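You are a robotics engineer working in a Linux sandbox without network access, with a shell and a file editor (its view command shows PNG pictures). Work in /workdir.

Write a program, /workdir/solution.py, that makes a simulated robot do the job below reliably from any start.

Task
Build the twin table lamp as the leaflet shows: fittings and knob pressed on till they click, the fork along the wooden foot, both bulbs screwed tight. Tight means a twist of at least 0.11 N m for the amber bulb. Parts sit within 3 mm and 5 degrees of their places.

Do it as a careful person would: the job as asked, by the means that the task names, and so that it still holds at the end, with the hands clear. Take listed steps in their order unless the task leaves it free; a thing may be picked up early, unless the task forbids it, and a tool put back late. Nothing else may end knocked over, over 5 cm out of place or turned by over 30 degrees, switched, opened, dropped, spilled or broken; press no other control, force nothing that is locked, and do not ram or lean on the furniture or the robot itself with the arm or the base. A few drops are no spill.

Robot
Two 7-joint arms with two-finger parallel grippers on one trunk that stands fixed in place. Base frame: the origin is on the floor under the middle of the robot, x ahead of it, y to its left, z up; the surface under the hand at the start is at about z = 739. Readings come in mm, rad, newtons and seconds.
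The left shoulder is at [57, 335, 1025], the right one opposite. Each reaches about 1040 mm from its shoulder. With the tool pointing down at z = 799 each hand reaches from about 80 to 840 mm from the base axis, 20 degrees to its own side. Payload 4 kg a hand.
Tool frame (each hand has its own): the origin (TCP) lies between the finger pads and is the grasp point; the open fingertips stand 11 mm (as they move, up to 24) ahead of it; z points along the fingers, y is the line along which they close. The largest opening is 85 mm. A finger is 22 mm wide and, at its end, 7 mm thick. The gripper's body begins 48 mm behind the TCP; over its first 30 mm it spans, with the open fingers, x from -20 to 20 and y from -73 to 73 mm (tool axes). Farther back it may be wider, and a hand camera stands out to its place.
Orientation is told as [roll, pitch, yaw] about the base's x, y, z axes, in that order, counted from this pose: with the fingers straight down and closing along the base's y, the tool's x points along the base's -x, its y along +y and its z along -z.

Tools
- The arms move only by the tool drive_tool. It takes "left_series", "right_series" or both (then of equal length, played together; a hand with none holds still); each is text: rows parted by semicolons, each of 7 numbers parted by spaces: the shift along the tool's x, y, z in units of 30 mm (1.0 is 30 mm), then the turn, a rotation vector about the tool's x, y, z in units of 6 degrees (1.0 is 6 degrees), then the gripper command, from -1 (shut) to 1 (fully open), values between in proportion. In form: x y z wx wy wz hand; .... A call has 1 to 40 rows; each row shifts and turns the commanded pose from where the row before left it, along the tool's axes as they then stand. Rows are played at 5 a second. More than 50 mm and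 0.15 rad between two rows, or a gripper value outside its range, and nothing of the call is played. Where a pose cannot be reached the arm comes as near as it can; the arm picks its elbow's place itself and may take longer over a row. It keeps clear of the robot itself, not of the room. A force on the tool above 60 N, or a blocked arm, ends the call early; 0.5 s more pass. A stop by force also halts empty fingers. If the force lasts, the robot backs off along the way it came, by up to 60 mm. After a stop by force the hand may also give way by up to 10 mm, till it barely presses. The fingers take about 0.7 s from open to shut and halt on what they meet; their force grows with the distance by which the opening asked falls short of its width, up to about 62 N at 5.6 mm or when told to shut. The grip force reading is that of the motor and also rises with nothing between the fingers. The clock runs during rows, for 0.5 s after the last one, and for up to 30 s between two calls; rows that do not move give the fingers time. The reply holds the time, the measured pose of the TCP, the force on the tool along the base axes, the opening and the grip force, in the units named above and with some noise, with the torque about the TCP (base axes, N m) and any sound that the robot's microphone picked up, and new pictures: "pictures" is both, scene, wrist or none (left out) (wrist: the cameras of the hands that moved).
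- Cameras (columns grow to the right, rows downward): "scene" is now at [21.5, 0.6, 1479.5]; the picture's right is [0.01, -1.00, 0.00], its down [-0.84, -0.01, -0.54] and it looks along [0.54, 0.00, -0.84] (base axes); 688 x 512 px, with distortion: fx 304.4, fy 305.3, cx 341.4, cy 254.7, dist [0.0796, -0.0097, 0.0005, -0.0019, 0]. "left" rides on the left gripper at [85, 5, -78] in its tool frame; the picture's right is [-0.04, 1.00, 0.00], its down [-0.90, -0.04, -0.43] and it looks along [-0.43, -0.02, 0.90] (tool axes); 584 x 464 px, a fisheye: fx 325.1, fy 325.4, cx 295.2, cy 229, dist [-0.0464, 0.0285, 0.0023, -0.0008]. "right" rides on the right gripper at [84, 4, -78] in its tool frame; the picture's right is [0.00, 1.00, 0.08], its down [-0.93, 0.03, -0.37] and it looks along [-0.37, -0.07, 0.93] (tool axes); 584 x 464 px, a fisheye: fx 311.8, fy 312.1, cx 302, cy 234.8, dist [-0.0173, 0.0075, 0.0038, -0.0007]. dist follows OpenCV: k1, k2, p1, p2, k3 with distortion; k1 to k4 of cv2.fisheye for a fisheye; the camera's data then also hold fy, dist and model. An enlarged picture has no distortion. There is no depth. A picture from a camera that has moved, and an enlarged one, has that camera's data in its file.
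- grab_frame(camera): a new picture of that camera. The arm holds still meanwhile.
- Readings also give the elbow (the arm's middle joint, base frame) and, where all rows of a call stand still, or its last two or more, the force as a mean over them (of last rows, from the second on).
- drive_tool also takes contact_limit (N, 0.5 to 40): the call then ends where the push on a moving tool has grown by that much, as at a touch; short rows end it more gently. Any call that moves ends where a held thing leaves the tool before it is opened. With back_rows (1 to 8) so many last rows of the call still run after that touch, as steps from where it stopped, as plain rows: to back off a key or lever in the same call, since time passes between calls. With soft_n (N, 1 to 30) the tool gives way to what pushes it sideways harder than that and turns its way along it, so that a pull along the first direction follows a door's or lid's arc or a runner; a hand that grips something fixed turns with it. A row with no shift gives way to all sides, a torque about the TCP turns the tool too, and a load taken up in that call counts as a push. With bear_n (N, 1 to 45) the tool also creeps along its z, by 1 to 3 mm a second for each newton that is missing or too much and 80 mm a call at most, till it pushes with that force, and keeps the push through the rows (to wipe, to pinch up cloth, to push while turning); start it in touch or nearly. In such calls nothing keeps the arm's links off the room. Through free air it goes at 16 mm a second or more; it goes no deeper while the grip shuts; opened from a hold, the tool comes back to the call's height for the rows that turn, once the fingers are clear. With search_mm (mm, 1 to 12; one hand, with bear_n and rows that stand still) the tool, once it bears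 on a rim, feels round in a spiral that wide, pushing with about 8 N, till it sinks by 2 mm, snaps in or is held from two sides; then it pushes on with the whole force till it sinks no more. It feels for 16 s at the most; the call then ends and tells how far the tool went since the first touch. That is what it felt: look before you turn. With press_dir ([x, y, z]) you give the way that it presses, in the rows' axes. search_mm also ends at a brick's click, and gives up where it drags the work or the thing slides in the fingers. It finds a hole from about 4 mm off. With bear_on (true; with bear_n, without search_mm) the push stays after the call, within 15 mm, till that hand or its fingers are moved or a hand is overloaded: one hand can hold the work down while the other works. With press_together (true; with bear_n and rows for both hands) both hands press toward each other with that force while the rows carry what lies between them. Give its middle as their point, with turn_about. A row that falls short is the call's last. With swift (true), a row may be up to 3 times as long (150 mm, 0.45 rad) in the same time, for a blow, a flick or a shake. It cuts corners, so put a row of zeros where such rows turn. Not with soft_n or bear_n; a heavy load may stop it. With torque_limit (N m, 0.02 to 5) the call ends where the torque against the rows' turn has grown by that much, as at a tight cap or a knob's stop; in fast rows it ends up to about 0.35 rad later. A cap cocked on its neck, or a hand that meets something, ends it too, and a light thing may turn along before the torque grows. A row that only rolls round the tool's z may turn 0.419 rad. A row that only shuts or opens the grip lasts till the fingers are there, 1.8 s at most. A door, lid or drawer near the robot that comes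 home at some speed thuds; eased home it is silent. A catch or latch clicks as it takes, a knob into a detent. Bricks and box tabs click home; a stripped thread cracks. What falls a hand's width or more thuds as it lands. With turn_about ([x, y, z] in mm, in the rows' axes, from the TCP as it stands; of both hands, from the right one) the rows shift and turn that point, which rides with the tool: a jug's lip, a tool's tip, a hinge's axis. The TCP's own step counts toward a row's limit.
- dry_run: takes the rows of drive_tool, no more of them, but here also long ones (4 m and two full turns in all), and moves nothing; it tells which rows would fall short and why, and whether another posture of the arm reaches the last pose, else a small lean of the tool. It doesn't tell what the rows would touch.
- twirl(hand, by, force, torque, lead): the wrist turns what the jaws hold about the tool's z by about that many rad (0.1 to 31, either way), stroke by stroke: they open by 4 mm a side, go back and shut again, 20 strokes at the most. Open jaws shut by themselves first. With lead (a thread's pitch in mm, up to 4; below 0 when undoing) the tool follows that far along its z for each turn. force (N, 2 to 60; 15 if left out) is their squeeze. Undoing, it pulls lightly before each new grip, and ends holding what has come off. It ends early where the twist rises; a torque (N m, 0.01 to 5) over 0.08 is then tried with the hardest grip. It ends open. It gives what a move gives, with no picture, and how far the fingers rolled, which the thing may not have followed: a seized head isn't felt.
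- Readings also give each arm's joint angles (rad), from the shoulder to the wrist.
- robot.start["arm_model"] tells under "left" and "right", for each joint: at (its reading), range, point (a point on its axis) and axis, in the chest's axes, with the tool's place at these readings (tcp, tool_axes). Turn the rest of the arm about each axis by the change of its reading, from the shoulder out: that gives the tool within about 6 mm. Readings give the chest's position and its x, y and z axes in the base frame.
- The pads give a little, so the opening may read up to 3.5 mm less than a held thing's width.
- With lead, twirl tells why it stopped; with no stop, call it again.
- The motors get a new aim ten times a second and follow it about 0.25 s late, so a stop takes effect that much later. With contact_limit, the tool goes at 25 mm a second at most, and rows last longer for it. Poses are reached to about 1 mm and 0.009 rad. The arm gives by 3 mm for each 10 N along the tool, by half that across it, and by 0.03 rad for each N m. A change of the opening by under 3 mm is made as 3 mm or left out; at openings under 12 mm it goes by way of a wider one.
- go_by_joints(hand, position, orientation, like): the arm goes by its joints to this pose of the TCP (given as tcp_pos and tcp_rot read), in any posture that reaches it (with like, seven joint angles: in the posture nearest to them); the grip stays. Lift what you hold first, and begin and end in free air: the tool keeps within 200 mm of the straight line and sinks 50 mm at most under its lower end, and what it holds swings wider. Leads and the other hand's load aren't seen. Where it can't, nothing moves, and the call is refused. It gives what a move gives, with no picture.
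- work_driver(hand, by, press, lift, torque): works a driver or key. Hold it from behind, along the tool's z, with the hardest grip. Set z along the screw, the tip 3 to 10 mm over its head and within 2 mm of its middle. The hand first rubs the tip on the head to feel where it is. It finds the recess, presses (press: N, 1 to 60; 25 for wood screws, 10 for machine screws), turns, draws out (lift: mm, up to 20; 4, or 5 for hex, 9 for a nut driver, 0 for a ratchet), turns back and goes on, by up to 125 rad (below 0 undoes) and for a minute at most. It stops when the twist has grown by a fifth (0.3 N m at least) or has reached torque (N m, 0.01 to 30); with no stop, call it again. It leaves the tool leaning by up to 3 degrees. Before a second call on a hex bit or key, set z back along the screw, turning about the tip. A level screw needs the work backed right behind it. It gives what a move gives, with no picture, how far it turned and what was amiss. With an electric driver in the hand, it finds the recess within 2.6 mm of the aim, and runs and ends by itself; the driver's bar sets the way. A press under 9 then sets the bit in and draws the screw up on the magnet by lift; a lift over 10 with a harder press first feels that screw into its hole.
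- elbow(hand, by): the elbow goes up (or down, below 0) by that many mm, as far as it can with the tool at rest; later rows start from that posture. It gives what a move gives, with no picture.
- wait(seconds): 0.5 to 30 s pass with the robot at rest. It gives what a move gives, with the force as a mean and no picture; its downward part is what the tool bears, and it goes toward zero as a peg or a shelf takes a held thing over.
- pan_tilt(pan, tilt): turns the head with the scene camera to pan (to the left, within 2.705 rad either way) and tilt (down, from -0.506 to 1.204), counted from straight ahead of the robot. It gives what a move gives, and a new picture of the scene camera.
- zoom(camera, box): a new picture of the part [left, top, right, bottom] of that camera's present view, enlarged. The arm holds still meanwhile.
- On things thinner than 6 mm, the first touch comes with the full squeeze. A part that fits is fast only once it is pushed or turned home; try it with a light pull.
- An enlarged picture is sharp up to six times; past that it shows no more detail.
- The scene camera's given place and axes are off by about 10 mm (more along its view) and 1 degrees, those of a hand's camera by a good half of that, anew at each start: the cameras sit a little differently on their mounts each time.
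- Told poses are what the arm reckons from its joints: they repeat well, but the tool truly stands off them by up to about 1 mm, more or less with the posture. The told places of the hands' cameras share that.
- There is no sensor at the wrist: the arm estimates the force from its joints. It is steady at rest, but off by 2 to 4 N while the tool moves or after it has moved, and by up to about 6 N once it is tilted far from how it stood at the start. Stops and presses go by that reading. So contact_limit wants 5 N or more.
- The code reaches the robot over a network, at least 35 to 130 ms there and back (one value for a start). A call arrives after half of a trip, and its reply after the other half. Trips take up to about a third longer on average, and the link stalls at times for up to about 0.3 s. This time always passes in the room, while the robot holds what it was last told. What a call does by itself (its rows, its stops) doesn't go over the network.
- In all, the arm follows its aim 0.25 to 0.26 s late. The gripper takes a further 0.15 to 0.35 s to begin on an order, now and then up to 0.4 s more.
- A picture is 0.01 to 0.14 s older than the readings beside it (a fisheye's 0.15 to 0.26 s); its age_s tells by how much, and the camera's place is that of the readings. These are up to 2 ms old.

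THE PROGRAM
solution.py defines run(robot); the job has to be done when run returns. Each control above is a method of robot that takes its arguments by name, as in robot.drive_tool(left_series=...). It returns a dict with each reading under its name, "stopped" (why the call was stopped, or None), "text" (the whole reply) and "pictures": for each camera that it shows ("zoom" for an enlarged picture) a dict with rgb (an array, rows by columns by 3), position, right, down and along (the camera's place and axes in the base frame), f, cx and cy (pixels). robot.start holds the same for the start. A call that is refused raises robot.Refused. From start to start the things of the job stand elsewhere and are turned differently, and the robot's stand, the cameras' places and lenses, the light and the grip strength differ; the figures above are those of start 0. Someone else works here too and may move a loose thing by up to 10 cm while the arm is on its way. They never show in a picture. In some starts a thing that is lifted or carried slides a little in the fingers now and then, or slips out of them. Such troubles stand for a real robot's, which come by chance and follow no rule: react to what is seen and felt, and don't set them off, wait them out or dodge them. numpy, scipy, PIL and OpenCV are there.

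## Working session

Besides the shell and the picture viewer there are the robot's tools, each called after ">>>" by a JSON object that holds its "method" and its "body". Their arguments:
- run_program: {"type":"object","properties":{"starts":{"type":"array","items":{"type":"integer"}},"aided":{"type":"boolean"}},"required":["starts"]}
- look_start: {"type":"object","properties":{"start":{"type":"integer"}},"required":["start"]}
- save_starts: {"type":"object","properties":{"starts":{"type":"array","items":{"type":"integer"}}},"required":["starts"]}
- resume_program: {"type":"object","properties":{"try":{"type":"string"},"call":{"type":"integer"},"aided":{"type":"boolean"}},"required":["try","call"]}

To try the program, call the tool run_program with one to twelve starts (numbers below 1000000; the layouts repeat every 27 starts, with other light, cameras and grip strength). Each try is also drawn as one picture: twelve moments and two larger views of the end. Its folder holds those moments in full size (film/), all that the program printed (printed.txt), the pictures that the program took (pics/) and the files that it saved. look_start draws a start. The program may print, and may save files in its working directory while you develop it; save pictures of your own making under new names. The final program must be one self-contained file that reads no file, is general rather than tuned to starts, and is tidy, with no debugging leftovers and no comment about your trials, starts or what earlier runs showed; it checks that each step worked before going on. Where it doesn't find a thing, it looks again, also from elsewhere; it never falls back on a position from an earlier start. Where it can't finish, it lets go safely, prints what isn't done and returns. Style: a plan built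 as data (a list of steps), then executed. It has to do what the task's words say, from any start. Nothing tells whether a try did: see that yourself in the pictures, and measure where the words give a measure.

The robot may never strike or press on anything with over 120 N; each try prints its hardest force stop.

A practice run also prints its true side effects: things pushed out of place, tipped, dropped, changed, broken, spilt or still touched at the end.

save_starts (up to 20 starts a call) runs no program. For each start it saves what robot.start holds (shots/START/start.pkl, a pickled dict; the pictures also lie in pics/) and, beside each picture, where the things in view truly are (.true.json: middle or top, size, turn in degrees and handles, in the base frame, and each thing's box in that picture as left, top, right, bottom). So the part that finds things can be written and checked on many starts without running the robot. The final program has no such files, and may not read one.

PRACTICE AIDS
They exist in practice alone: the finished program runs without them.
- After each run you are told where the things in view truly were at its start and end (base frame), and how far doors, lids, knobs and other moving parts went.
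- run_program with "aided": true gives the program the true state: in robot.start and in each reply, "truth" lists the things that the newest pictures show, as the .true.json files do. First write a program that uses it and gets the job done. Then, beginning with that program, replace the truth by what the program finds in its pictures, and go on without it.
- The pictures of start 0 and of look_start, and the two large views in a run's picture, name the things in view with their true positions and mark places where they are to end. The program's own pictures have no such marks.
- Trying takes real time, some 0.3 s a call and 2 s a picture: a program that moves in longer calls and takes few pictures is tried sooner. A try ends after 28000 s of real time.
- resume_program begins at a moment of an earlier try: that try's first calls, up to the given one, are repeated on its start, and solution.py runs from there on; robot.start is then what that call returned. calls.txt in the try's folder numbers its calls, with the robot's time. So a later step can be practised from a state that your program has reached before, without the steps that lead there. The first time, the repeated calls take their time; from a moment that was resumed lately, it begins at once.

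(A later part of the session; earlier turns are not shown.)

```bash
cd /workdir && cat src/70_planner.py src/50_hand.py src/25_parts.py
```

```text
# ---------------------------------------------------------------- choosing grips and ways

@dataclass(frozen=True)
class Grip:
    """A zone on a part's axis where the fingers can pinch it."""
    width: float
    floor: float          # the fingertips reach down to this height on the part
    heights: tuple        # the pinch point lies between these
    skew: float = 0.1     # how far the closing line may point along the axis
    across: bool = False  # the fingers must close along the part's y
    spare: float = 12.0   # how much wider than the part the fingers open
    cost: float = 0.0


GRIPS = {
    "knob": [Grip(28, 4.5, (9, 16))],
    "stem": [Grip(19.8, 56, (60, 75)), Grip(19.8, 22, (33, 38), cost=3)],
    "fork": [Grip(27.5, 24, (30, 44), across=True), Grip(20, 50.5, (57, 62), cost=2.5), Grip(27.5, 0, (7, 7), cost=3)],
    "cap": [Grip(27, 4, (8, 15))],
    "holder": [Grip(28, 28, (36, 45)), Grip(20, 0, (1, 1), cost=3)],
    "bulb": [Grip(36, 40, (40, 40), skew=0.5), Grip(36, 40, (40, 40), skew=0.72, spare=8, cost=6)],
    "shade": [Grip(56, 48, (50, 66))],
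}
PAD_DEPTH, PAD_HALF_WIDTH = 8.5, 11.0  # the pinch point lies this far from a pad's end and from its sides
LIFT, HOVER = 32.0, 62.0


@dataclass(eq=False)
class Hold:
    part: Part
    held: np.ndarray  # the part's pose in the tool frame
    width: float
    spare: float = 12.0

    @property
    def opening(self):
        return round(self.width + self.spare)

    def tool(self, pose):
        """The tool's pose that puts the part at this pose."""
        return pose @ inverse(self.held)


@dataclass
class Way:
    """How an arm takes a part up, and where it can then put it."""
    cost: float
    arm: Arm
    hold: Hold
    pick: np.ndarray
    place: np.ndarray = None


def by_cost(ways):
    return sorted((way for way in ways if np.isfinite(way.cost)), key=lambda way: way.cost)


def backed(tool, by):
    return tool @ shift(-Z * by)


def hover(arm, tool):
    """The pose from which the tool comes in, and to which it goes back."""
    return arm.raised(backed(tool, HOVER), backed(tool, HOVER)[2, 3])


class Planner:
    """Weighs poses and paths against the arms' reach and the things on the table."""

    def __init__(self, rig, bench):
        self.rig, self.bench = rig, bench
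        self.missed = []  # tool poses at which taking hold went wrong

    def clearances(self, arm, cloud, poses, without):
        """How near points that ride on the tool come to the table, the clutter, the other hand and each part."""
        points = np.vstack([apply(pose, cloud) for pose in poses])
        gaps = [points[:, 2].min() - self.bench.table, self.bench.clutter_distance(points).min()]
        hands = [(PALM, other.pose) for other in self.rig.arms if other is not arm]
        for shape, pose in hands + self.bench.things(without):
            near = points[length(points - apply(pose, shape.middle)) < shape.radius + 30]
            gaps.append(shape.distance(apply(inverse(pose), near)).min() if len(near) else 30)
        return np.array(gaps)

    def cost(self, arm, hold, tool, lift):
        """How bad it is to close or open the fingers at this pose, with the part going straight up or down by lift."""
        poses = [tool, backed(tool, LIFT), shift(Z * lift) @ tool, hover(arm, tool)]
        strain = max(arm.strain(pose) for pose in poses)
        if np.isinf(strain):
            return strain
        table, *gaps = self.clearances(arm, hand_points(hold.opening), poses, hold.part)
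        if min(table, *gaps) < 0:
            return np.inf
        misses = sum(length((tool - pose)[:3, 3]) < 20 and abs(tool - pose)[:3, :3].max() < 0.3 for pose in self.missed)
        return strain + 5 * misses + sum((max(0, 15 - gap) / 10) ** 2 + 2 * max(0, 4 - gap) for gap in gaps)

    def holds(self, part, leans):
        """All ways in which fingers that close level can pinch the part, as (cost, hold, tool pose)."""
        scale, axis, ground = self.bench.scale, part.pose[:3, 2], part.shape.lowest(part.pose)
        for grip, yaw, lean in itertools.product(GRIPS[part.kind], ROUND, np.radians(leans)):
            closing = ring(np.array(heading(part.pose[:3, 0]) + yaw))
            if abs(closing @ axis) > grip.skew or grip.across and abs(closing @ part.pose[:3, 1]) < 0.99:
                continue
            ahead = apply(turn(closing * lean), -Z)
            side = np.cross(closing, ahead)
            height = grip.floor * scale - PAD_DEPTH * (ahead @ axis) + PAD_HALF_WIDTH * abs(side @ axis)
            pinch = apply(part.pose, Z * np.clip(height, *np.multiply(grip.heights, scale)))
            pinch[2] = max(pinch[2], ground + 3 + PAD_DEPTH * np.cos(lean) + PAD_HALF_WIDTH * abs(np.sin(lean)))
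            tool = backed(frame(side, closing, ahead, pinch), fingertip(grip.width * scale) - PAD_DEPTH)
            pose = part.pose if part.has_heading else part.pose @ turn(Z * yaw * np.sign(axis[2]))
            yield grip.cost + abs(lean) + 2 * lean ** 2 + 3 * abs(closing @ axis), \
                Hold(part, inverse(tool) @ pose, grip.width * scale, grip.spare), tool

    def picks(self, part, leans=np.arange(-60, 61, 7.5)):
        """Ways of taking hold of the part, best first; the leans of the tool are in degrees."""
        ways = []
        for cost, hold, tool in self.holds(part, leans):
            if part.shape.distance(apply(inverse(hold.held), hand_points(hold.opening))).min() > 0.8:
                ways += [Way(cost + self.cost(arm, hold, tool, LIFT), arm, hold, tool) for arm in self.rig.arms]
        return by_cost(ways)

    def from_above(self, part, height, width, leans=(0,)):
        """Ways of bringing the fingertips down to a height on the part's axis, best first."""
        ways = []
        for arm, yaw, lean in itertools.product(self.rig.arms, ROUND, leans):
            tool = tool_pose(part.pose[:3, 3] + Z * height, yaw, lean * np.cross(unit(part.middle - arm.shoulder), Z))
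            tool = backed(tool, fingertip(width))
            hold = Hold(part, inverse(tool) @ part.pose, width)
            ways.append(Way(10 * lean + self.cost(arm, hold, tool, 0), arm, hold, tool))
        return by_cost(ways)

    def first_feasible(self, ways):
        """The first of the ways whose pick the robot can get to, or None."""
        for way in ways[:30]:
            there = self.route(way.arm, way.arm.pose, hover(way.arm, way.pick), None)
            if there and way.arm.can_follow([*there, way.pick]):
                return way
        return None

    def placings(self, way, goals, lift, most_lean):
        """The way, carried on to each of the part's goal poses that suits it, best first."""
        arm, hold, ways = way.arm, way.hold, []
        end_on = max(0, 0.9 - angle(apply(inverse(hold.held), arm.mount[:3, 3]) - hold.part.shape.middle, Z))
        for tool in map(hold.tool, goals):
            lean = angle(tool[:3, 2], -Z)
            if lean < most_lean:
                cost = 2 * lean + 2 * lean ** 2 + end_on * (10 if hold.part.kind == "bulb" else 1)
                ways.append(Way(way.cost + cost + self.cost(arm, hold, tool, lift), arm, hold, way.pick, tool))
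        return by_cost(ways)

    def transfer(self, picks, goals, lift, most_lean):
        """The best way from one of the picks to one of the goals that the robot can follow, or None."""
        ways = []
        for pick in picks:
            if len(ways) > 8 and pick.cost > ways[8].cost:
                break
            ways = by_cost(ways + self.placings(pick, goals, lift, most_lean)[:2])
        for way in ways[:20]:
            arm, lifted, above = way.arm, shift(Z * LIFT) @ way.pick, shift(Z * lift) @ way.place
            there = self.route(arm, arm.pose, hover(arm, way.pick), None)
            onward = there and self.route(arm, lifted, above, way.hold)
            if onward and arm.can_follow([*there, way.pick, lifted, *onward, way.place]):
                return way
        return None

    def cloud(self, hold):
        """Points on the hand and on what it holds."""
        if hold is None:
            return hand_points(WIDEST)
        return np.vstack([hand_points(round(hold.width)), apply(hold.held, hold.part.shape.skin(5)[0])])

    def is_roomy(self, arm, pose):
        return self.clearances(arm, self.cloud(None), [pose], None).min() > 25

    def route(self, arm, start, end, hold):
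        """Waypoints from start to end, over the loose things and clear of the lamp; None if there are none."""
        cloud, load = self.cloud(hold), hold and hold.part
        at_ends = self.clearances(arm, cloud, [start, end], load)
        for margin, floor in itertools.product((20, 6), self.bench.table + np.arange(115, 330, 35)):
            needed = np.minimum(at_ends - 3, margin)
            rises = [(pose, floor - apply(pose, cloud)[:, 2].min()) for pose in (start, end)]
            waypoints = [arm.raised(pose, pose[2, 3] + rise) for pose, rise in rises if rise > 5] + [end]
            poses = arm.path([start, *waypoints], 15, 0.12)
            if all(map(arm.reaches, poses[2:])) and (self.clearances(arm, cloud, poses, load) > needed).all():
                return waypoints
        return None

    def vantage(self, arm, above, mouth):
        """A pose near the given one from which the camera sees the mouth of a seat past the held part."""
        hold, rim = arm.hold, mouth + 14 * ring(ROUND)
        options = []
        for share, rise in itertools.product((0.25, 0.5, 0.75, 1), (0, 20, 50, 90)):
            pose = shift(share * (mouth - (above @ arm.mount)[:3, 3]) * [1, 1, 0]) @ above
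            pose = arm.raised(pose, pose[2, 3] + rise)
            camera = pose @ arm.mount
            ray, back = mouth - camera[:3, 3], inverse(pose @ hold.held)
            line = arm.line(above, pose, 10, 1)
            if (np.isfinite(arm.strain(pose)) and angle(ray, camera[:3, 2]) < 0.5 and length(ray) > 100
                    and self.clearances(arm, self.cloud(hold), line, hold.part).min() > 6):
                hidden = hold.part.shape.hides(apply(back, rim), apply(back, camera[:3, 3])).mean()
                options.append((pose, -2 * hidden - angle(ray, -Z) - abs(rise - 20) / 200))
        ranked = (pose for pose, _ in sorted(options, key=lambda option: -option[1]))
        return next((pose for pose in ranked if self.route(arm, arm.pose, pose, hold)), above)


# ---------------------------------------------------------------- the hand's shape

WIDEST = 85.0


def fingertip(gap):
    """How far the fingertips stand ahead of the TCP: each finger swings on a 57.5 mm link."""
    return np.sqrt(57.5 ** 2 - (gap / 2 - 5.7) ** 2) - 33.5


def link(side, start, end, width, thickness):
    """A bar of the finger linkage between two (y, z) points of the tool frame."""
    start, end = (np.array([0, side * y, z]) for y, z in (start, end))
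    return Box("black", (width, thickness, length(end - start) + thickness),
               shift((start + end) / 2) @ turn(swing(Z, end - start)), thickness / 2.01)


@lru_cache(maxsize=None)
def finger_shape(gap):
    y, z = gap / 2, fingertip(gap)
    crank = np.arcsin(36.8 / 57.5) - np.arcsin((y - 5.7) / 57.5) - 0.117
    knuckle = (30.6 + 31.7 * np.cos(crank), -83.5 + 31.7 * np.sin(crank))
    return Shape(*(solid for side in (-1, 1) for solid in (
        Box("black", (22, 7.5, 38), shift([0, side * (y + 3.75), z - 19])),
        Box("black", (16, 8, 38), shift([0, side * (y + 10), z - 24]), 2),
        link(side, (y + 7.5, z - 44), (y + 25.5, z - 51), 20, 12),
        link(side, (y + 7.5, z - 44.5), (13.2, -77.5), 39, 12),
        link(side, (y + 25.5, z - 51), knuckle, 27, 12),
        link(side, (30.6, -83.5), knuckle, 22, 14))))


PALM = Shape(
    Box("black", (30, 46, 30), shift([0, 0, -63]), 3),
    Box("black", (40, 76, 40), shift([0, 0, -85]), 5),
    rod("black", 39, -150, -98),
    Box("black", (36, 36, 36), shift([88, 0, -94]) @ turn(Y * -0.44), 3),
    Box("black", (50, 16, 26), shift([58, 0, -113]), 3),
    Box("black", (26, 36, 44), shift([-42, 0, -101]), 3),
    Box("pale", (50, 96, 40), shift([58, 0, -153]), 5),
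    rod("pale", 44, -260, -150),
    rod("pale", 65, -370, -260))


@lru_cache(maxsize=None)
def hand_points(gap):
    """Points all over the hand; the palm and wrist are taken a little larger than they are."""
    points, normals, _ = PALM.skin(14)
    return np.vstack([finger_shape(gap).skin(9)[0], points + 4 * normals])


# ---------------------------------------------------------------- the kit, at its drawn size

def arc(radius, height, first, last, count):
    return [(max(radius * np.cos(a), 0).round(6), height + radius * np.sin(a))
            for a in np.radians(np.linspace(first, last, count))]


def fork_arm(side):
    outward = shift([0, 0, 34.5]) @ turn(Y * side * np.pi / 2)
    bend = [shift([side * (48 + 14 * np.sin(a)), 0, 48.5 - 14 * np.cos(a)]) @ turn(Y * side * (np.pi / 2 - a))
            for a in np.radians([15, 45, 75])]
    return [rod("pale", 13.6, 0, 26, outward, rims=(2,)),
            rod("pale", 10, 24, 40, outward, rims=()),
            rod("pale", 13.6, 38, 48, outward, rims=(1,)),
            *(rod("pale", 13.3, -6.5, 6.5, at, rims=()) for at in bend),
            Lathe("pale", [(0, 48), (13.7, 48), (13.7, 68), (11.2, 68), (10.2, 67), (10.2, 54), (0, 54)], (2, 4),
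                  shift([side * 62, 0, 0]))]


SHAPES = {
    "foot": Shape(
        Box("brown", (179.4, 109.4, 30), shift([0, 0, 18.6]), 3),
        rod("pale", 26, 34, 37, shift([0, 12, 0])),
        tube("pale", 10.15, 13.75, 37, 57, shift([0, 12, 0]), rims=(2, 3)),
        rod("brass", 16, 33, 34.2, shift([58, -28, 0]), rims=(2,)),
        rod("brass", 3, 33, 47, shift([58, -28, 0]), rims=())),
    "knob": Shape(Lathe("black", [(0, 13), (3.2, 13), (3.2, 0), (14, 0), (14, 17), (12.5, 18.5), (0, 18.5)], (2, 3, 4))),
    "stem": Shape(tube("pale", 7.7, 9.9, 0, 80)),
    "fork": Shape(
        Lathe("pale", [(0, 20), (10.2, 20), (10.2, 0), (13.75, 0), (13.75, 49), (0, 49)], (2, 3, 4)),
        rod("pale", 10, 49, 61), *fork_arm(1), *fork_arm(-1)),
    "cap": Shape(Lathe("red", [(0, 12), (10.2, 12), (10.2, 0), (13.5, 0), (13.5, 16.5), (10.5, 19.6), (0, 20.5)], (2, 3, 4, 5))),
    "holder": Shape(Lathe("black", [(0, 0), (9, 0), (10, 1), (10, 13), (28, 13), (28, 16), (25, 16), (25, 21), (23, 25),
                                    (14, 25), (14, 48), (8.4, 48), (7.3, 47), (7.3, 32), (0, 32)],
                          (2, 4, 5, 7, 8, 10, 11))),
    "bulb": Shape(
        Lathe("pale", [(0, 0), (3, 0), (6.6, 4), (6.6, 16), (0, 16)]),
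        Lathe("pale", [(0, 16), (7, 16), (9, 18), (13.5, 27), (0, 27)], (1, 3)),
        Lathe("amber", [(0, 27), (13.5, 27), *arc(18, 40, -30, 90, 33)])),
    "shade": Shape(tube("pale", 25.5, 28, 0, 70)),
}

# The tilts, in degrees about its own x axis, at which each part can come to rest.
REST_TILTS = {"foot": (0,), "fork": (0, 90, 180), "shade": (0, 90), "holder": (0, 35, 114, 180), "bulb": (0, 71),
              "stem": (0, 90), "cap": (0, 90, 180), "knob": (0, 90, 180)}


def rest_turns(kind, tilt):
    """The ways in which a part can be turned when it rests at that tilt."""
    yaws = np.radians(np.arange(0, 360, 10)) if tilt % 180 or kind in ("foot", "fork") else [0]
    return [turn(Z * yaw) @ turn(X * np.radians(tilt)) for yaw in yaws]


def table_tilts(kind):
    """The tilts at which a part can be put on the bare table."""
    return [tilt for tilt in REST_TILTS[kind] if tilt or kind != "bulb"]
```

```bash
cd /workdir && cat src/40_fit.py src/10_geometry.py; cat exp/dbg.py; cat tools/g.sh tools/f.sh; ls; ls runs 2>/dev/null | tail
```

```text
# ---------------------------------------------------------------- fitting shapes to pictures

CREDIBLE = 0.38  # the merit from which a fit is believed


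def in_sight(points, view, screens):
    """Which of the points lie in the picture with none of the (shape, pose) screens before them."""
    seen = view.shows(points)
    near_robot = sample(view.clear, view.project(points)) < 1
    for things, doubtful in ((screens, True), (view.screens, near_robot)):
        for shape, pose in things:
            back, asked = inverse(pose), seen & doubtful
            if asked.any():
                seen[asked] = ~shape.hides(apply(back, points[asked]), apply(back, view.eye))
    return seen


def seen_outline(shape, pose, view, screens=()):
    """The visible outline: points, tangents, and directions across the line of sight."""
    points, tangents = shape.outline(apply(inverse(pose), view.eye), 1.5 if shape.radius < 30 else 2.5)
    points, tangents = apply(pose, points), tangents @ pose[:3, :3].T
    across = np.cross(tangents, unit(points - view.eye))
    seen = in_sight(points, view, [(shape, pose), *screens]) & (length(across) > 0.25)
    return points[seen], tangents[seen], unit(across[seen])


def best_shift(shape, pose, views, shifts, slack, screens=()):
    """The pose, among the shifted ones, whose outline lies best on edges, and its score."""
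    total, count = np.zeros(len(shifts)), 20
    for view in views:
        points, tangents, _ = seen_outline(shape, pose, view, screens)
        if len(points):
            a, b = unit(view.project(points + 0.1 * tangents) - view.project(points)).T
            blur = min(max(1.0, round(2 * slack / view.grain(points.mean(0))) / 2), 20)
            for some in np.array_split(np.arange(len(points)), len(points) // 100 + 1):
                edges = sample(view.spread_edges(blur), view.project(points[some] + shifts[:, None]))
                total += np.minimum(edges[..., 0] * (b * b - a * a)[some] - edges[..., 1] * (2 * a * b)[some], 1).sum(1)
            count += len(points)
    best = int(np.argmax(total))
    return shift(shifts[best]) @ pose, total[best] / count


def match_edges(shape, pose, view, reach, screens=()):
    """For each outline point: the direction across it, how far that way an edge lies, and its weight."""
    points, tangents, across = seen_outline(shape, pose, view, screens)
    if not len(points):
        return points, across, np.zeros(0), np.zeros(0)
    grain = view.grain(points.mean(0))
    reach = max(reach, 1.5 * grain)
    steps = np.arange(-int(2 * reach / grain) - 2, int(2 * reach / grain) + 3) * grain / 2
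    lines = points[:, None] + across[:, None] * steps[:, None]
    sideways = np.cross(unit(points - view.eye), across)[:, None] * grain
    tone = np.mean([sample(view.tone, view.project(lines + k * sideways)) for k in (-2, 0, 2)], 0)
    slope = length(tone[:, 2:] - tone[:, :-2])
    before, here, after = slope[:, :-2], slope[:, 1:-1], slope[:, 2:]
    weight = edge_weight(here) * (here >= before) * (here > after)
    pick = np.arange(len(points)), np.argmax(weight * here ** 0.3 * np.exp(-(steps[2:-2] / reach) ** 2), 1)
    bend = np.maximum(2 * here - before - after, 1e-6)[pick]
    offset = steps[2:-2][pick[1]] + np.clip((after - before)[pick] / (2 * bend), -1, 1) * grain / 2
    return points, across, offset, weight[pick]


def refine(shape, pose, views, freedom, screens=(), reaches=(2.0, 1.2, 0.8, 0.5)):
    """Fits the pose to edges; returns it with the share of the outline that edges bear out.

    Each row of freedom is a motion (shift, rotation vector) of the size by which the pose may be off.
    """
    moved, support = np.zeros(len(freedom)), 0.0
    for reach in reaches:
        points, across, offset, weight = map(np.concatenate, zip(*(
            match_edges(shape, pose, view, reach, screens) for view in views)))
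        if len(points) < 12:
            return pose, 0.0
        middle = apply(pose, shape.middle)
        slopes = np.hstack([across, np.cross(points - middle, across)]) @ freedom.T
        step = np.zeros(len(freedom))
        for tolerance in reach * np.array([1, 0.6, 0.4, 0.3]):
            trust = weight / (1 + ((offset - slopes @ step) / tolerance) ** 2) ** 2
            step = np.linalg.solve((slopes.T * trust) @ slopes + np.eye(len(step)), (slopes.T * trust) @ offset - moved)
        moved += step
        motion = step @ freedom
        pose = shift(motion[:3]) @ turn(motion[3:], middle) @ pose
        support = float(np.mean(weight * (np.abs(offset - slopes @ step) < max(reach, 0.5))))
    return pose, support


def freedom(*sizes, axes=np.eye(4)):
    """Motions along and about three axes, of the given six sizes."""
    return np.diag(sizes) @ np.kron(np.eye(2), axes[:3, :3].T)


def colour_match(shape, pose, views, screens=()):
    """The share of the shape's visible surface that has its colour in the pictures."""
    points, normals, colours = shape.skin(4 if shape.radius < 50 else 7)
    points, normals = apply(pose, points), normals @ pose[:3, :3].T
    matches = [np.zeros(1)]
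    for view in views:
        seen = (normals * unit(view.eye - points)).sum(1) > 0.3
        seen[seen] = in_sight(points[seen], view, [(shape, pose), *screens])
        matches += [sample(view.likeness(colour), view.project(points[seen & (colours == colour)]))
                    for colour in set(colours[seen])]
    return float(np.concatenate(matches).mean())


def locate(shape, guesses, views, moves, screens=(), span=6.0, plane=(X, Y)):
    """Searches a plane round the guessed poses and fits the best; returns the pose and its merit, from 0 to 1."""
    if not views:
        return guesses[0], 0.0
    step = max(span / 8, 0.7)
    shifts = grid(*[spaced(-span, span, step)] * 2) @ np.array(plane)
    pose, _ = best_of(best_shift(shape, guess, views, shifts, 0.7 * step, screens) for guess in guesses)
    finest = np.clip(1.5 * max(view.grain(apply(pose, shape.middle)) for view in views), 0.5, 1.2)
    pose, support = refine(shape, pose, views, moves, screens, np.geomspace(max(1.5 * step, 1.5), finest, 4))
    return pose, support * np.sqrt(colour_match(shape, pose, views, screens))


def best_of(fits):
    return max(fits, key=lambda fit: fit[1])


def swivelled(shape, pose, axis, turns):
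    """The pose turned about the shape's middle by each of the angles."""
    return [turn(axis * by, apply(pose, shape.middle)) @ pose for by in turns]


# ---------------------------------------------------------------- geometry

X, Y, Z = np.eye(3)
ROUND = np.radians(np.arange(0, 360, 15))


def length(v):
    return np.sqrt(np.einsum("...i,...i", v, v))


def unit(v):
    return v / np.maximum(length(v), 1e-9)[..., None]


def angle(a, b):
    return float(np.arccos(np.clip(unit(a) @ unit(b), -1, 1)))


def wrap(a, period=2 * np.pi):
    return (a + period / 2) % period - period / 2


def heading(v):
    return float(np.arctan2(v[1], v[0]))


def shift(v):
    pose = np.eye(4)
    pose[:3, 3] = v
    return pose


def turn(vector, about=(0, 0, 0)):
    """The motion that turns by a rotation vector about a point."""
    pose = np.eye(4)
    pose[:3, :3] = cv2.Rodrigues(np.asarray(vector, float))[0]
    pose[:3, 3] = about - pose[:3, :3] @ about
    return pose


def swing(a, b):
    """The rotation vector of the shortest turn that takes direction a to direction b."""
    axis = np.cross(a, b)
    if length(axis) < 1e-9:
        axis = np.cross(a, X if abs(a[0]) < 0.9 else Y)
    return unit(axis) * angle(a, b)


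def rotation_vector(pose):
    return Rotation.from_matrix(pose[:3, :3]).as_rotvec()


def frame(x, y, z, origin):
    pose = np.eye(4)
    pose[:3] = np.column_stack([x, y, z, origin])
    return pose


def inverse(pose):
    back = np.eye(4)
    back[:3, :3] = pose[:3, :3].T
    back[:3, 3] = -pose[:3, 3] @ pose[:3, :3]
    return back


def apply(pose, points):
    return np.asarray(points) @ pose[:3, :3].T + pose[:3, 3]


def grid(*axes):
    return np.stack(np.meshgrid(*axes, indexing="ij"), -1).reshape(-1, len(axes))


def spaced(low, high, gap):
    """Evenly spread values from low to high, ends included, at most gap apart."""
    return np.linspace(low, high, int(np.ceil(abs(high - low) / gap)) + 1)


def between(span, gap):
    """Fractions that mark the middles of the pieces of a span, each at most gap long."""
    count = max(1, int(np.ceil(span / gap)))
    return (np.arange(count) + 0.5) / count


def ring(turns):
    return np.stack([np.cos(turns), np.sin(turns), np.zeros_like(turns)], -1)




# ================================================================ DEBUG (not part of the final file)
import pickle, sys, time, traceback
from PIL import Image
np.set_printoptions(precision=1,suppress=True,linewidth=200)
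_log=open('log.txt','w')
def log(*a): print(re.sub(r' +',' ',' '.join(map(str,a))).replace('[ ','['),file=_log,flush=True)
_call=Rig.call
_n=[0]
def call(self,name,**kw):
    _n[0]+=1
    r=_call(self,name,**kw)
    h='left' if 'left_series' in kw or kw.get('hand')=='left' or kw.get('camera')=='left' else 'right'
    extra=[l for l in r['text'].split('\n') if not re.match(r'(left_|right_|chest|stopped in|head pan|time:|.*times; it has|(left|right) joints allow)',l)]
    o={k:v for k,v in kw.items() if 'series' not in k and k!='press_dir'}
    A=self.arms[h=='right']
    if name=='zoom':
        p=r['pictures']['zoom'];Image.fromarray(p['rgb']).save(f'v{_n[0]:03d}.png',compress_level=1)
        pickle.dump(dict({k:v for k,v in p.items() if k!='rgb'},camera=kw['camera'],tool=A.pose,gap=A.gap,fix=A.lens.fix,tint=A.lens.table_tint),open(f'v{_n[0]:03d}.pkl','wb'))
    elif name!='dry_run': log(f' #{_n[0]}',name.replace('drive_tool',''),h[0],o or '','t',r['time'],np.array(r[h+'_tcp_pos']),'F',np.array(r[h+'_ft_force']),'gap',r[h+'_finger_gap'],'J',np.array(r[h+'_joint angles']),(r['stopped'] or '').split('; the comm')[0].replace('the force on the tool changed by as much as was asked','TOUCH'),extra or '')
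    else: log(f' #{_n[0]}',name,h[0],r['text'][:200].replace('\n',' '))
    return r
Rig.call=call
_pic=Arm.picture
def picture(self,rays):
    v=_pic(self,rays);v.n=_n[0];return v
Arm.picture=picture
_locate=locate;_fits=[];_B=[]
def locate(shape,guesses,views,moves,screens=(),span=6.0,plane=(X,Y)):
    pose,merit=_locate(shape,guesses,views,moves,screens,span,plane)
    f=sys._getframe(1);who=f.f_code.co_name
    if who in('locate','in_seat'): who=f.f_back.f_code.co_name
    if who!='apparent_pose':
        kind=([k for b in _B for k,s in b.shapes.items() if s is shape]+['?'])[0];g=guesses[0] if len(guesses)<8 else guesses[len(guesses)//(6 if who=='sight_load' else 2)]
        d=pose[:3,3]-g[:3,3];rv=np.degrees(rotation_vector(pose@inverse(g)))
        if who=='sight_load': R=f.f_locals['tool'][:3,:3];d=d@R;rv=rv@R
        log('fit',who,kind,[v.n for v in views][:2],'d',d,'rot',rv,f'm {merit:.2f}')
        _fits.append((who,kind,[v.n for v in views],g,pose,merit));pickle.dump((_B[-1].scale,_fits),open('fits.pkl','wb'))
    return pose,merit
_init=Bench.__init__
def init(self,*a): _init(self,*a);_B.append(self);log('bench',self.lamp['foot'].pose[:3,3],round(self.scale,3))
Bench.__init__=init
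_find=Volume.find
def find(self,kind,shape,screens):
    p,m=_find(self,kind,shape,screens)
    log('found',kind,*([] if p is None else [apply(p,shape.middle),round(np.degrees(angle(p[:3,2],Z)))]),f'{m:.2f}');return p,m
Volume.find=find
_mc=Bench.map_clutter
def mc(self,vol):
    _mc(self,vol);pickle.dump(dict(views=[v.n for v in vol.views],fix=[(v.lens.fix,v.lens.table_tint) for v in vol.views],scale=self.scale,table=self.table,heights=(self.clutter<0).sum(2).astype(np.uint8),lamp={k:(p.kind,p.pose) for k,p in self.lamp.items()},loose=[(p.kind,p.pose) for p in self.loose]),open(f'bench{_n[0]:03d}.pkl','wb'))
Bench.map_clutter=mc
_tr=Planner.transfer
def tr(self,picks,*a):
    w=_tr(self,picks,*a)
    log('way',len(picks),*([w.arm.hand,f'cost {w.cost:.1f} width {w.hold.width:.0f} lean',*(round(np.degrees(angle(t[:3,2],-Z))*np.sign(t[2,0]+1e-9)) for t in (w.pick,w.place)),w.pick[:3,3],w.place[:3,3]] if w else [None]));return w
Planner.transfer=tr
_co=Builder.carry_out
def co(self,step):
    log('STEP',step.action,step.name,'call',_n[0],'cpu',round(time.process_time()));return _co(self,step)
Builder.carry_out=co
_ltg=Builder.left_to_go
def ltg(arm,seat):
    d=(arm.pose@arm.hold.held)[:3,3]-seat[:3,3]
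    if getattr(ltg,'n',0)!=_n[0]: log('togo',d[2].round(1),'side',(d*[1,1,0])@arm.pose[:3,:2])
    ltg.n=_n[0];return _ltg(arm,seat)
Builder.left_to_go=staticmethod(ltg)
def _ti(self,*a): Exception.__init__(self,*a);log('TROUBLE',*a)
Trouble.__init__=_ti
_run=run
def run(robot):
    try: _run(robot)
    except Exception: log('CRASH',traceback.format_exc());raise
    import resource
    log('END cpu',round(time.process_time()),'rss',resource.getrusage(0).ru_maxrss//1000)
sh tools/f.sh $1 | sed "s/'hand': //;s/, 'force': 10//;s/, 'lead': 2.8//;s/the twist at the wrist rose to the torque asked for/TW/g;s/'contact_limit'/cl/;s/, 'stopped: TW'//;s/stopped in row //"
grep -v 'dry_run\|^found' $1/log.txt | grep -v '^ #[0-9]* [lr] t [^a-z]*gap [^a-z]*$' | sed 's/ J \[[^]]*\]//'
exp
pics
runs
shots
solution.py
src
start0
tools
019_start33
019_start36
020_start29
020_start30
020_start32
020_start33
020_start35
020_start36
021_start36
022_start36
```

```bash
cd /workdir && cat exp/e11.py; sh tools/g.sh runs/022_start36 | cut -c1-230 | tail -50; cat runs/022_start36/printed.txt | cut -c1-200 | head -40
```

```text
import pickle
np.set_printoptions(precision=3,suppress=True,linewidth=200)
def run(robot):
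    s=pickle.load(open('/workdir/shots/0/start.pkl','rb'))
    robot.start.update({k:s[k] for k in ('arm_model','pictures','chest position','chest axes') if k not in robot.start or k=='pictures'})
    rig=Rig(robot);A=rig.arms[0];P=A.position;steady=abs(rig.arms[1].position[1])<300
    def tr():
        r=robot.grab_frame(camera='left')
        return [(t['name'][-4:],t['centre'][2],t['yaw']) for t in r['truth'] if length(np.array(t['centre'])[:2]-P[:2])<12 or 'fork' in t['name']]
    print(tr())
    L=[(.4,10,.16),(.4,25,.16),(1.5,25,.16),(1.5,25,.2),(1.5,25,.25),(1.5,25,.3),(1.5,25,.4),(1.5,25,.5),(1.5,60,.7)] if steady else [(12.566,10,.06),(1,10,.06),(1,10,.06),(1,25,.06),(1,25,.04),(1,25,.09),(1,60,.12),(1,25,.16)]
    for by,f,t in L:
        r=rig.call('twirl',hand=A.hand,by=by,force=f,torque=t,lead=2.8);print(by,f,t,'|',r['time'],r['left_tcp_pos'][2],r['fingers rolled'],r['strokes'],(r['stopped'] or '')[-22:],re.findall('heard.*',r['text']),tr())
[('fork', 865.0, -175.0), ('lder', 907.0, -175.0), ('bulb', 943.0, -130.0)]
0.4 10 0.16 | 625.6 965.6 0.401 1  [] [('fork', 865.0, -175.0), ('lder', 907.0, -175.0), ('bulb', 943.0, -153.0)]
0.4 25 0.16 | 640.0 965.9 0.157 2 o the torque asked for [] [('fork', 865.0, -175.0), ('lder', 907.0, -175.0), ('bulb', 942.0, -177.0)]
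1.5 25 0.16 | 653.5 966.3 0.035 2 o the torque asked for [] [('fork', 865.0, -175.0), ('lder', 907.0, -175.0), ('bulb', 942.0, 175.0)]
1.5 25 0.2 | 666.7 967.1 0.035 2 o the torque asked for [] [('fork', 865.0, -174.0), ('lder', 907.0, -176.0), ('bulb', 942.0, 171.0)]
1.5 25 0.25 | 679.5 967.9 0.0 2 o the torque asked for [] [('fork', 865.0, -174.0), ('lder', 907.0, -176.0), ('bulb', 942.0, 171.0)]
1.5 25 0.3 | 692.8 968.4 0.0 2 o the torque asked for [] [('fork', 865.0, -174.0), ('lder', 907.0, -176.0), ('bulb', 942.0, 171.0)]
1.5 25 0.4 | 705.9 968.8 0.017 2 o the torque asked for [] [('fork', 865.0, -174.0), ('lder', 907.0, -177.0), ('bulb', 942.0, 170.0)]
1.5 25 0.5 | 718.8 969.4 0.017 2 o the torque asked for [] [('fork', 865.0, -174.0), ('lder', 907.0, -177.0), ('bulb', 942.0, 170.0)]
1.5 60 0.7 | 732.9 970.1 0.017 2 o the torque asked for [] [('fork', 865.0, -174.0), ('lder', 907.0, -179.0), ('bulb', 942.0, 168.0)]grep: runs/022_start36/log.txt: No such file or directory
```

```bash
cd /workdir && sh tools/g.sh runs/020_start33 | awk '/STEP screw_in first/,0' | cut -c1-200 | head -120
```

```text
STEP screw_in first bulb call 258 cpu 76
way 550 right cost 3.8 width 33 lean 38 -33 [424.1 -26.5 768.4] [611.3 -51. 959.4]
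fit sight bulb [262] d [-4.6 -2. -0. ] rot [-0. -0. 6.8] m 0.75
fit sight bulb [264] d [0.1 -0.4 0. ] rot [0. 0. 0.2] m 0.68
 #265 r {cl: 8} t 517.3 [424.6 -25.7 767.8] F [0.3 -0.3 0.6] gap 45.2 
fit sight_load bulb [268] d [0.8 0.9 0.2] rot [-0. 0.6 0. ] m 0.59
fit sight_load bulb [271] d [0.3 0.2 -0.1] rot [0. 0.4 -0. ] m 0.53
fit sight_load bulb [271] d [-0.8 0.1 3. ] rot [0. 2.2 -0. ] m 0.69
fit sight_seat holder [272] d [-0.6 3.1 0.6] rot [0. 0. 0.] m 0.88
fit sight_load bulb [274] d [0.2 -0.4 0. ] rot [0. 0.2 -0. ] m 0.70
fit sight_seat holder [272, 275] d [-0.5 3.1 0.6] rot [0. 0. 0.] m 0.83
togo 18.8 side [-0.6 0.1]
 #277 r {cl: 6} t 536.6 [612.1 -51.9 967.7] F [-0.9 1.1 2. ] gap 32.6 8 (right hand): TOUCH 
togo 5.2 side [0.8 -0.4]
fit check_seat bulb [280] d [-0.5 1.6 4.6] rot [0.2 0.2 0. ] m 0.83
fit sight holder [284] d [0.2 0.4 -0. ] rot [0. 0. 0.] m 0.74
 #287 r {cl: 8} t 555.4 [609.2 -40.2 964.6] F [-2.2 1. 0.1] gap 52.4 
 #288 twirl r {'right', 'by': 15.5, 'torque': 0.06} t 625.1 [608.6 -42.4 961.8] F [-1.2 2.3 -1.9] gap 47.9 TW ['fingers rolled: 13.073', 'strokes: 7']
 #289 twirl r {'right', 'by': 0.4, 'torque': 0.16} t 637.9 [608.6 -42.1 962.7] F [-0.7 1.3 -1.2] gap 48.3 TW ['fingers rolled: 0.14', 'strokes: 2']
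fit follow ? [293] d [2.5 0.3 0. ] rot [0. 0. -6.8] m 0.64
fit follow ? [293] d [1.6 0.3 0. ] rot [0. 0. -3.7] m 0.73
STEP screw_in second bulb call 293 cpu 84
way 138 right cost 7.9 width 33 lean 45 -36 [729.8 -255.7 767.3] [620.8 64. 959.1]
fit sight bulb [297] d [-0.8 -0.2 -0. ] rot [-0. -0. 1.] m 0.82
fit sight bulb [299] d [-0.4 0.3 -0. ] rot [-0. -0. 0.5] m 0.76
 #300 r {cl: 8} t 665.9 [728.4 -255.8 767.7] F [-0.6 -1.6 -0.6] gap 45.6 
fit sight_load bulb [304] d [-0.1 0.2 0.1] rot [0. -0.1 -0. ] m 0.61
fit sight_load bulb [307] d [0.4 -0.1 0.3] rot [-0. 0.2 0. ] m 0.53
fit sight_load bulb [307] d [-0.5 0.2 2.7] rot [0. 1.5 0. ] m 0.60
fit sight_seat holder [308] d [-0.9 2.2 0.2] rot [0. 0. 0.] m 0.79
fit sight_load bulb [310] d [-0.1 0.5 0.1] rot [-0. 0.6 0. ] m 0.63
fit sight_seat holder [308, 311] d [-1. 2.1 0.5] rot [0. 0. 0.] m 0.76
togo 19.3 side [-0.3 -0.6]
 #313 r {cl: 6} t 685.3 [621.7 63.8 967.4] F [0.3 0.4 1.4] gap 33.3 9 (right hand): TOUCH 
togo 5.3 side [0.2 -0.5]
fit check_seat bulb [316] d [-1.7 2.1 4.1] rot [-0.2 0.6 -0. ] m 0.81
fit sight holder [320] d [-0.1 -0.1 0. ] rot [0. 0. 0.] m 0.67
 #322 l {cl: 8} t 702.9 [619.1 74.5 964.1] F [0.2 -0.7 0.9] gap 52.0 
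 #323 twirl l {'left', 'by': 15.5, 'torque': 0.06} t 772.6 [619.1 74.1 959.5] F [-1.5 -0.2 0.2] gap 47.9 TW ['fingers rolled: 13.073', 'strokes: 7']
 #324 twirl l {'left', 'by': 0.4, 'torque': 0.16} t 785.6 [619.5 73.6 959.8] F [-1. -0.5 1.4] gap 48.3 TW ['fingers rolled: 0.157', 'strokes: 2']
fit follow ? [328] d [-2.7 1.2 0. ] rot [0. 0. -0.3] m 0.64
fit follow ? [328] d [0.6 0.5 0. ] rot [0. 0. -3.8] m 0.75
STEP set_on first shade call 328 cpu 90
way 265 left cost 1.6 width 52 lean 15 15 [760.3 197.7 807.3] [599.2 -39.8 963.4]
fit sight shade [332] d [0.8 1.2 0. ] rot [0. 0. 0.] m 0.52
fit sight shade [334] d [-0.5 -0.1 0. ] rot [0. 0. 0.] m 0.56
 #335 l {cl: 8} t 815.0 [760.5 198.5 807.4] F [-1. -1. 0.7] gap 64.3 
fit sight_load shade [338] d [0.4 1.2 -1.1] rot [0.2 -0. -0. ] m 0.60
fit sight_load shade [341] d [0.6 -0.3 -0.3] rot [0.1 0.1 -0. ] m 0.80
fit sight_seat holder [342] d [0.8 -1. -0. ] rot [0. 0. 0.] m 0.49
fit sight_load shade [344] d [-0.1 0.3 -0.1] rot [0. -0. 0.] m 0.68
fit sight_seat holder [342, 345] d [-0.4 -0.8 0.1] rot [0. 0. 0.] m 0.52
togo 71.6 side [0. 0.6]
 #347 l {cl: 6} t 835.2 [598.3 -39.2 966.2] F [1.9 -0.6 3.6] gap 52.0 27 (left hand): TOUCH 
togo 4.4 side [-0.4 0.8]
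 #348 l {'bear_n': 9} t 837.0 [598.3 -39.7 965.9] F [-0.1 1.4 8.9] gap 52.0 
 #349 l {'bear_n': 1} t 838.8 [597.8 -39. 969. ] F [0.3 -1.1 2.4] gap 52.0 
togo 7.2 side [-1.1 0.9]
 #350 l {'bear_n': 9, 'search_mm': 3} t 856.2 [596.2 -39.2 965.4] F [3.7 -2. 8.6] gap 52.0 ['the left tool went since the first touch: [-1.7, 0.4, -0.3]']
 #351 l {'bear_n': 1} t 858.1 [593.8 -37.7 966.8] F [-1.2 -1.1 2.1] gap 52.0 
togo 5.0 side [-5.2 1.8]
fit sight_load shade [355] d [0.2 0.1 -0. ] rot [0.1 -0.1 0. ] m 0.84
fit sight_seat holder [356] d [-5.2 0.2 0.1] rot [0. 0. 0.] m 0.37
TROUBLE the first holder is not where it was
 #359 l {cl: 5} t 871.3 [394.1 -102.1 808.1] F [0.8 -0.9 3.2] gap 52.0 14 (left hand): TOUCH 
fit fit foot [393, 399] d [-3.2 -1. 0. ] rot [0. 0. -2.2] m 0.61
fit follow ? [393, 399] d [0.7 0.8 0. ] rot [0. 0. -1.1] m 0.70
fit update shade [399, 395] d [0.1 0.8 -0.8] rot [-0.3 0.3 -0. ] m 0.19
way 583 right cost 0.9 width 52 lean 0 0 [396.8 -103.4 805.1] [596. -41.3 961.2]
fit sight shade [418] d [-0.8 -0.5 -0. ] rot [0. 0. 0.] m 0.78
fit sight shade [420] d [-0.2 -0.1 -0. ] rot [0. 0. 0.] m 0.68
 #421 r {cl: 8} t 1005.1 [395.9 -103.3 805.8] F [-1.2 1.2 -0.2] gap 64.9 
fit sight_load shade [424] d [0.3 -0.1 1.4] rot [0. -0.4 0. ] m 0.69
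fit sight_load shade [427] d [-0.4 -0.1 0.1] rot [0.1 0. -0. ] m 0.69
fit sight_seat holder [428] d [-0.8 0.3 0.3] rot [0. 0. 0.] m 0.73
fit sight_load shade [430] d [-0.2 -0.1 0. ] rot [0.1 0. -0. ] m 0.71
fit sight_seat holder [428, 431] d [-0.7 0.4 0. ] rot [0. 0. 0.] m 0.73
togo 72.0 side [0.1 -0.3]
 #433 r {cl: 6} t 1023.4 [595.6 -40.1 963.8] F [-0.6 1.5 1.6] gap 52.0 
togo 0.3 side [0.9 -0.4]
fit check_seat shade [436] d [0.6 -0.3 0. ] rot [-0.7 -0.1 -0. ] m 0.78
STEP set_on second shade call 436 cpu 120
way 158 left cost 0.9 width 52 lean 8 8 [659.6 168.5 806.4] [616.5 73.3 962.5]
fit sight shade [440] d [-0.7 -0. 0. ] rot [0. 0. 0.] m 0.56
fit sight shade [442] d [-0.5 -0.7 0. ] rot [0. 0. 0.] m 0.54
 #443 l {cl: 8} t 1043.5 [657.9 168.3 806.8] F [-0.1 0.4 1.5] gap 64.3 
fit sight_load shade [446] d [-0.1 0.6 -1.7] rot [0.2 0.1 -0. ] m 0.73
fit sight_load shade [449] d [0.4 -0.1 -0.5] rot [0.1 0.1 -0. ] m 0.81
fit sight_seat holder [450] d [2.1 -1.1 -0. ] rot [0. 0. 0.] m 0.52
fit sight_load shade [452] d [-0. 0.1 -0.2] rot [0.1 0.1 -0. ] m 0.79
fit sight_seat holder [450, 453] d [0.8 0.2 -0. ] rot [0. 0. 0.] m 0.61
togo 71.5 side [0.6 0.3]
 #456 l {cl: 6} t 1063.1 [617.3 74.7 964.5] F [-0.7 -0.8 3.3] gap 52.0 27 (left hand): TOUCH 
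togo 4.0 side [-0.2 -0. ]
 #457 l {'bear_n': 9} t 1064.9 [617.6 74.7 964.3] F [-2.6 1. 8.1] gap 52.0 
 #458 l {'bear_n': 1} t 1066.7 [617. 74.6 965.9] F [0.5 0.2 1. ] gap 52.0 
togo 5.4 side [-0.4 0.4]
 #459 l {'bear_n': 9, 'search_mm': 3} t 1084.2 [617.8 75.8 963.7] F [-1.7 -2.5 10.7] gap 52.0 ['the left tool went since the first touch: [0.3, 1.2, -0.7]']
 #460 l {'bear_n': 1} t 1086.0 [617.1 78.2 964.2] F [0.3 -4.2 0. ] gap 52.0 
togo 3.8 side [-1.7 -2.4]
fit sight_load shade [464] d [0. 0.1 -0. ] rot [-0. -0.2 0. ] m 0.81
fit sight_seat holder [465] d [0.8 3.9 0. ] rot [0. 0. 0.] m 0.46
fit sight_load shade [467] d [0.2 -0.1 -0.1] rot [0.1 0.1 -0. ] m 0.74
fit sight_seat holder [465, 468] d [0.9 3.2 0.1] rot [0. 0. 0.] m 0.55
togo 72.3 side [-0.4 0.1]
 #470 l {cl: 6} t 1101.0 [617.9 77.6 964.3] F [-0.4 0.1 2.7] gap 52.0 27 (left hand): TOUCH 
togo 3.8 side [0.8 -0.1]
 #471 l {'bear_n': 9} t 1102.8 [617.7 78. 964.1] F [-1.2 0.9 9.4] gap 52.0 
 #472 l {'bear_n': 1} t 1104.6 [617. 77.6 964.6] F [-0.2 -0.4 0.7] gap 52.0 
togo 4.1 side [0.1 0.4]
 #473 l {'bear_n': 9, 'search_mm': 3} t 1121.8 [615.8 77.1 963.7] F [2.2 0.8 8.5] gap 52.0 ['the left tool went since the first touch: [-1.6, -0.8, -0.4]']
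 #474 l {'bear_n': 1} t 1123.6 [614.3 77.5 965.1] F [1.1 -0.3 1.1] gap 52.0 
togo 4.6 side [-2.2 1.6]
fit sight_load shade [478] d [-0.1 0.1 -0.1] rot [-0. -0.3 0. ] m 0.76
fit sight_seat holder [479] d [-1.8 3.5 0. ] rot [0. 0. 0.] m 0.50
fit sight_load shade [481] d [-0.1 -0.4 0.2] rot [-0. 0.1 -0. ] m 0.67
fit sight_seat holder [479, 482] d [-1.2 3.8 0.1] rot [0. 0. 0.] m 0.59
togo 71.9 side [-0.4 -0.6]
 #484 l {cl: 6} t 1138.8 [614.7 78.4 964.2] F [0.4 0.9 2.2] gap 52.0 27 (left hand): TOUCH 
togo 3.7 side [-0.4 -0.1]
```

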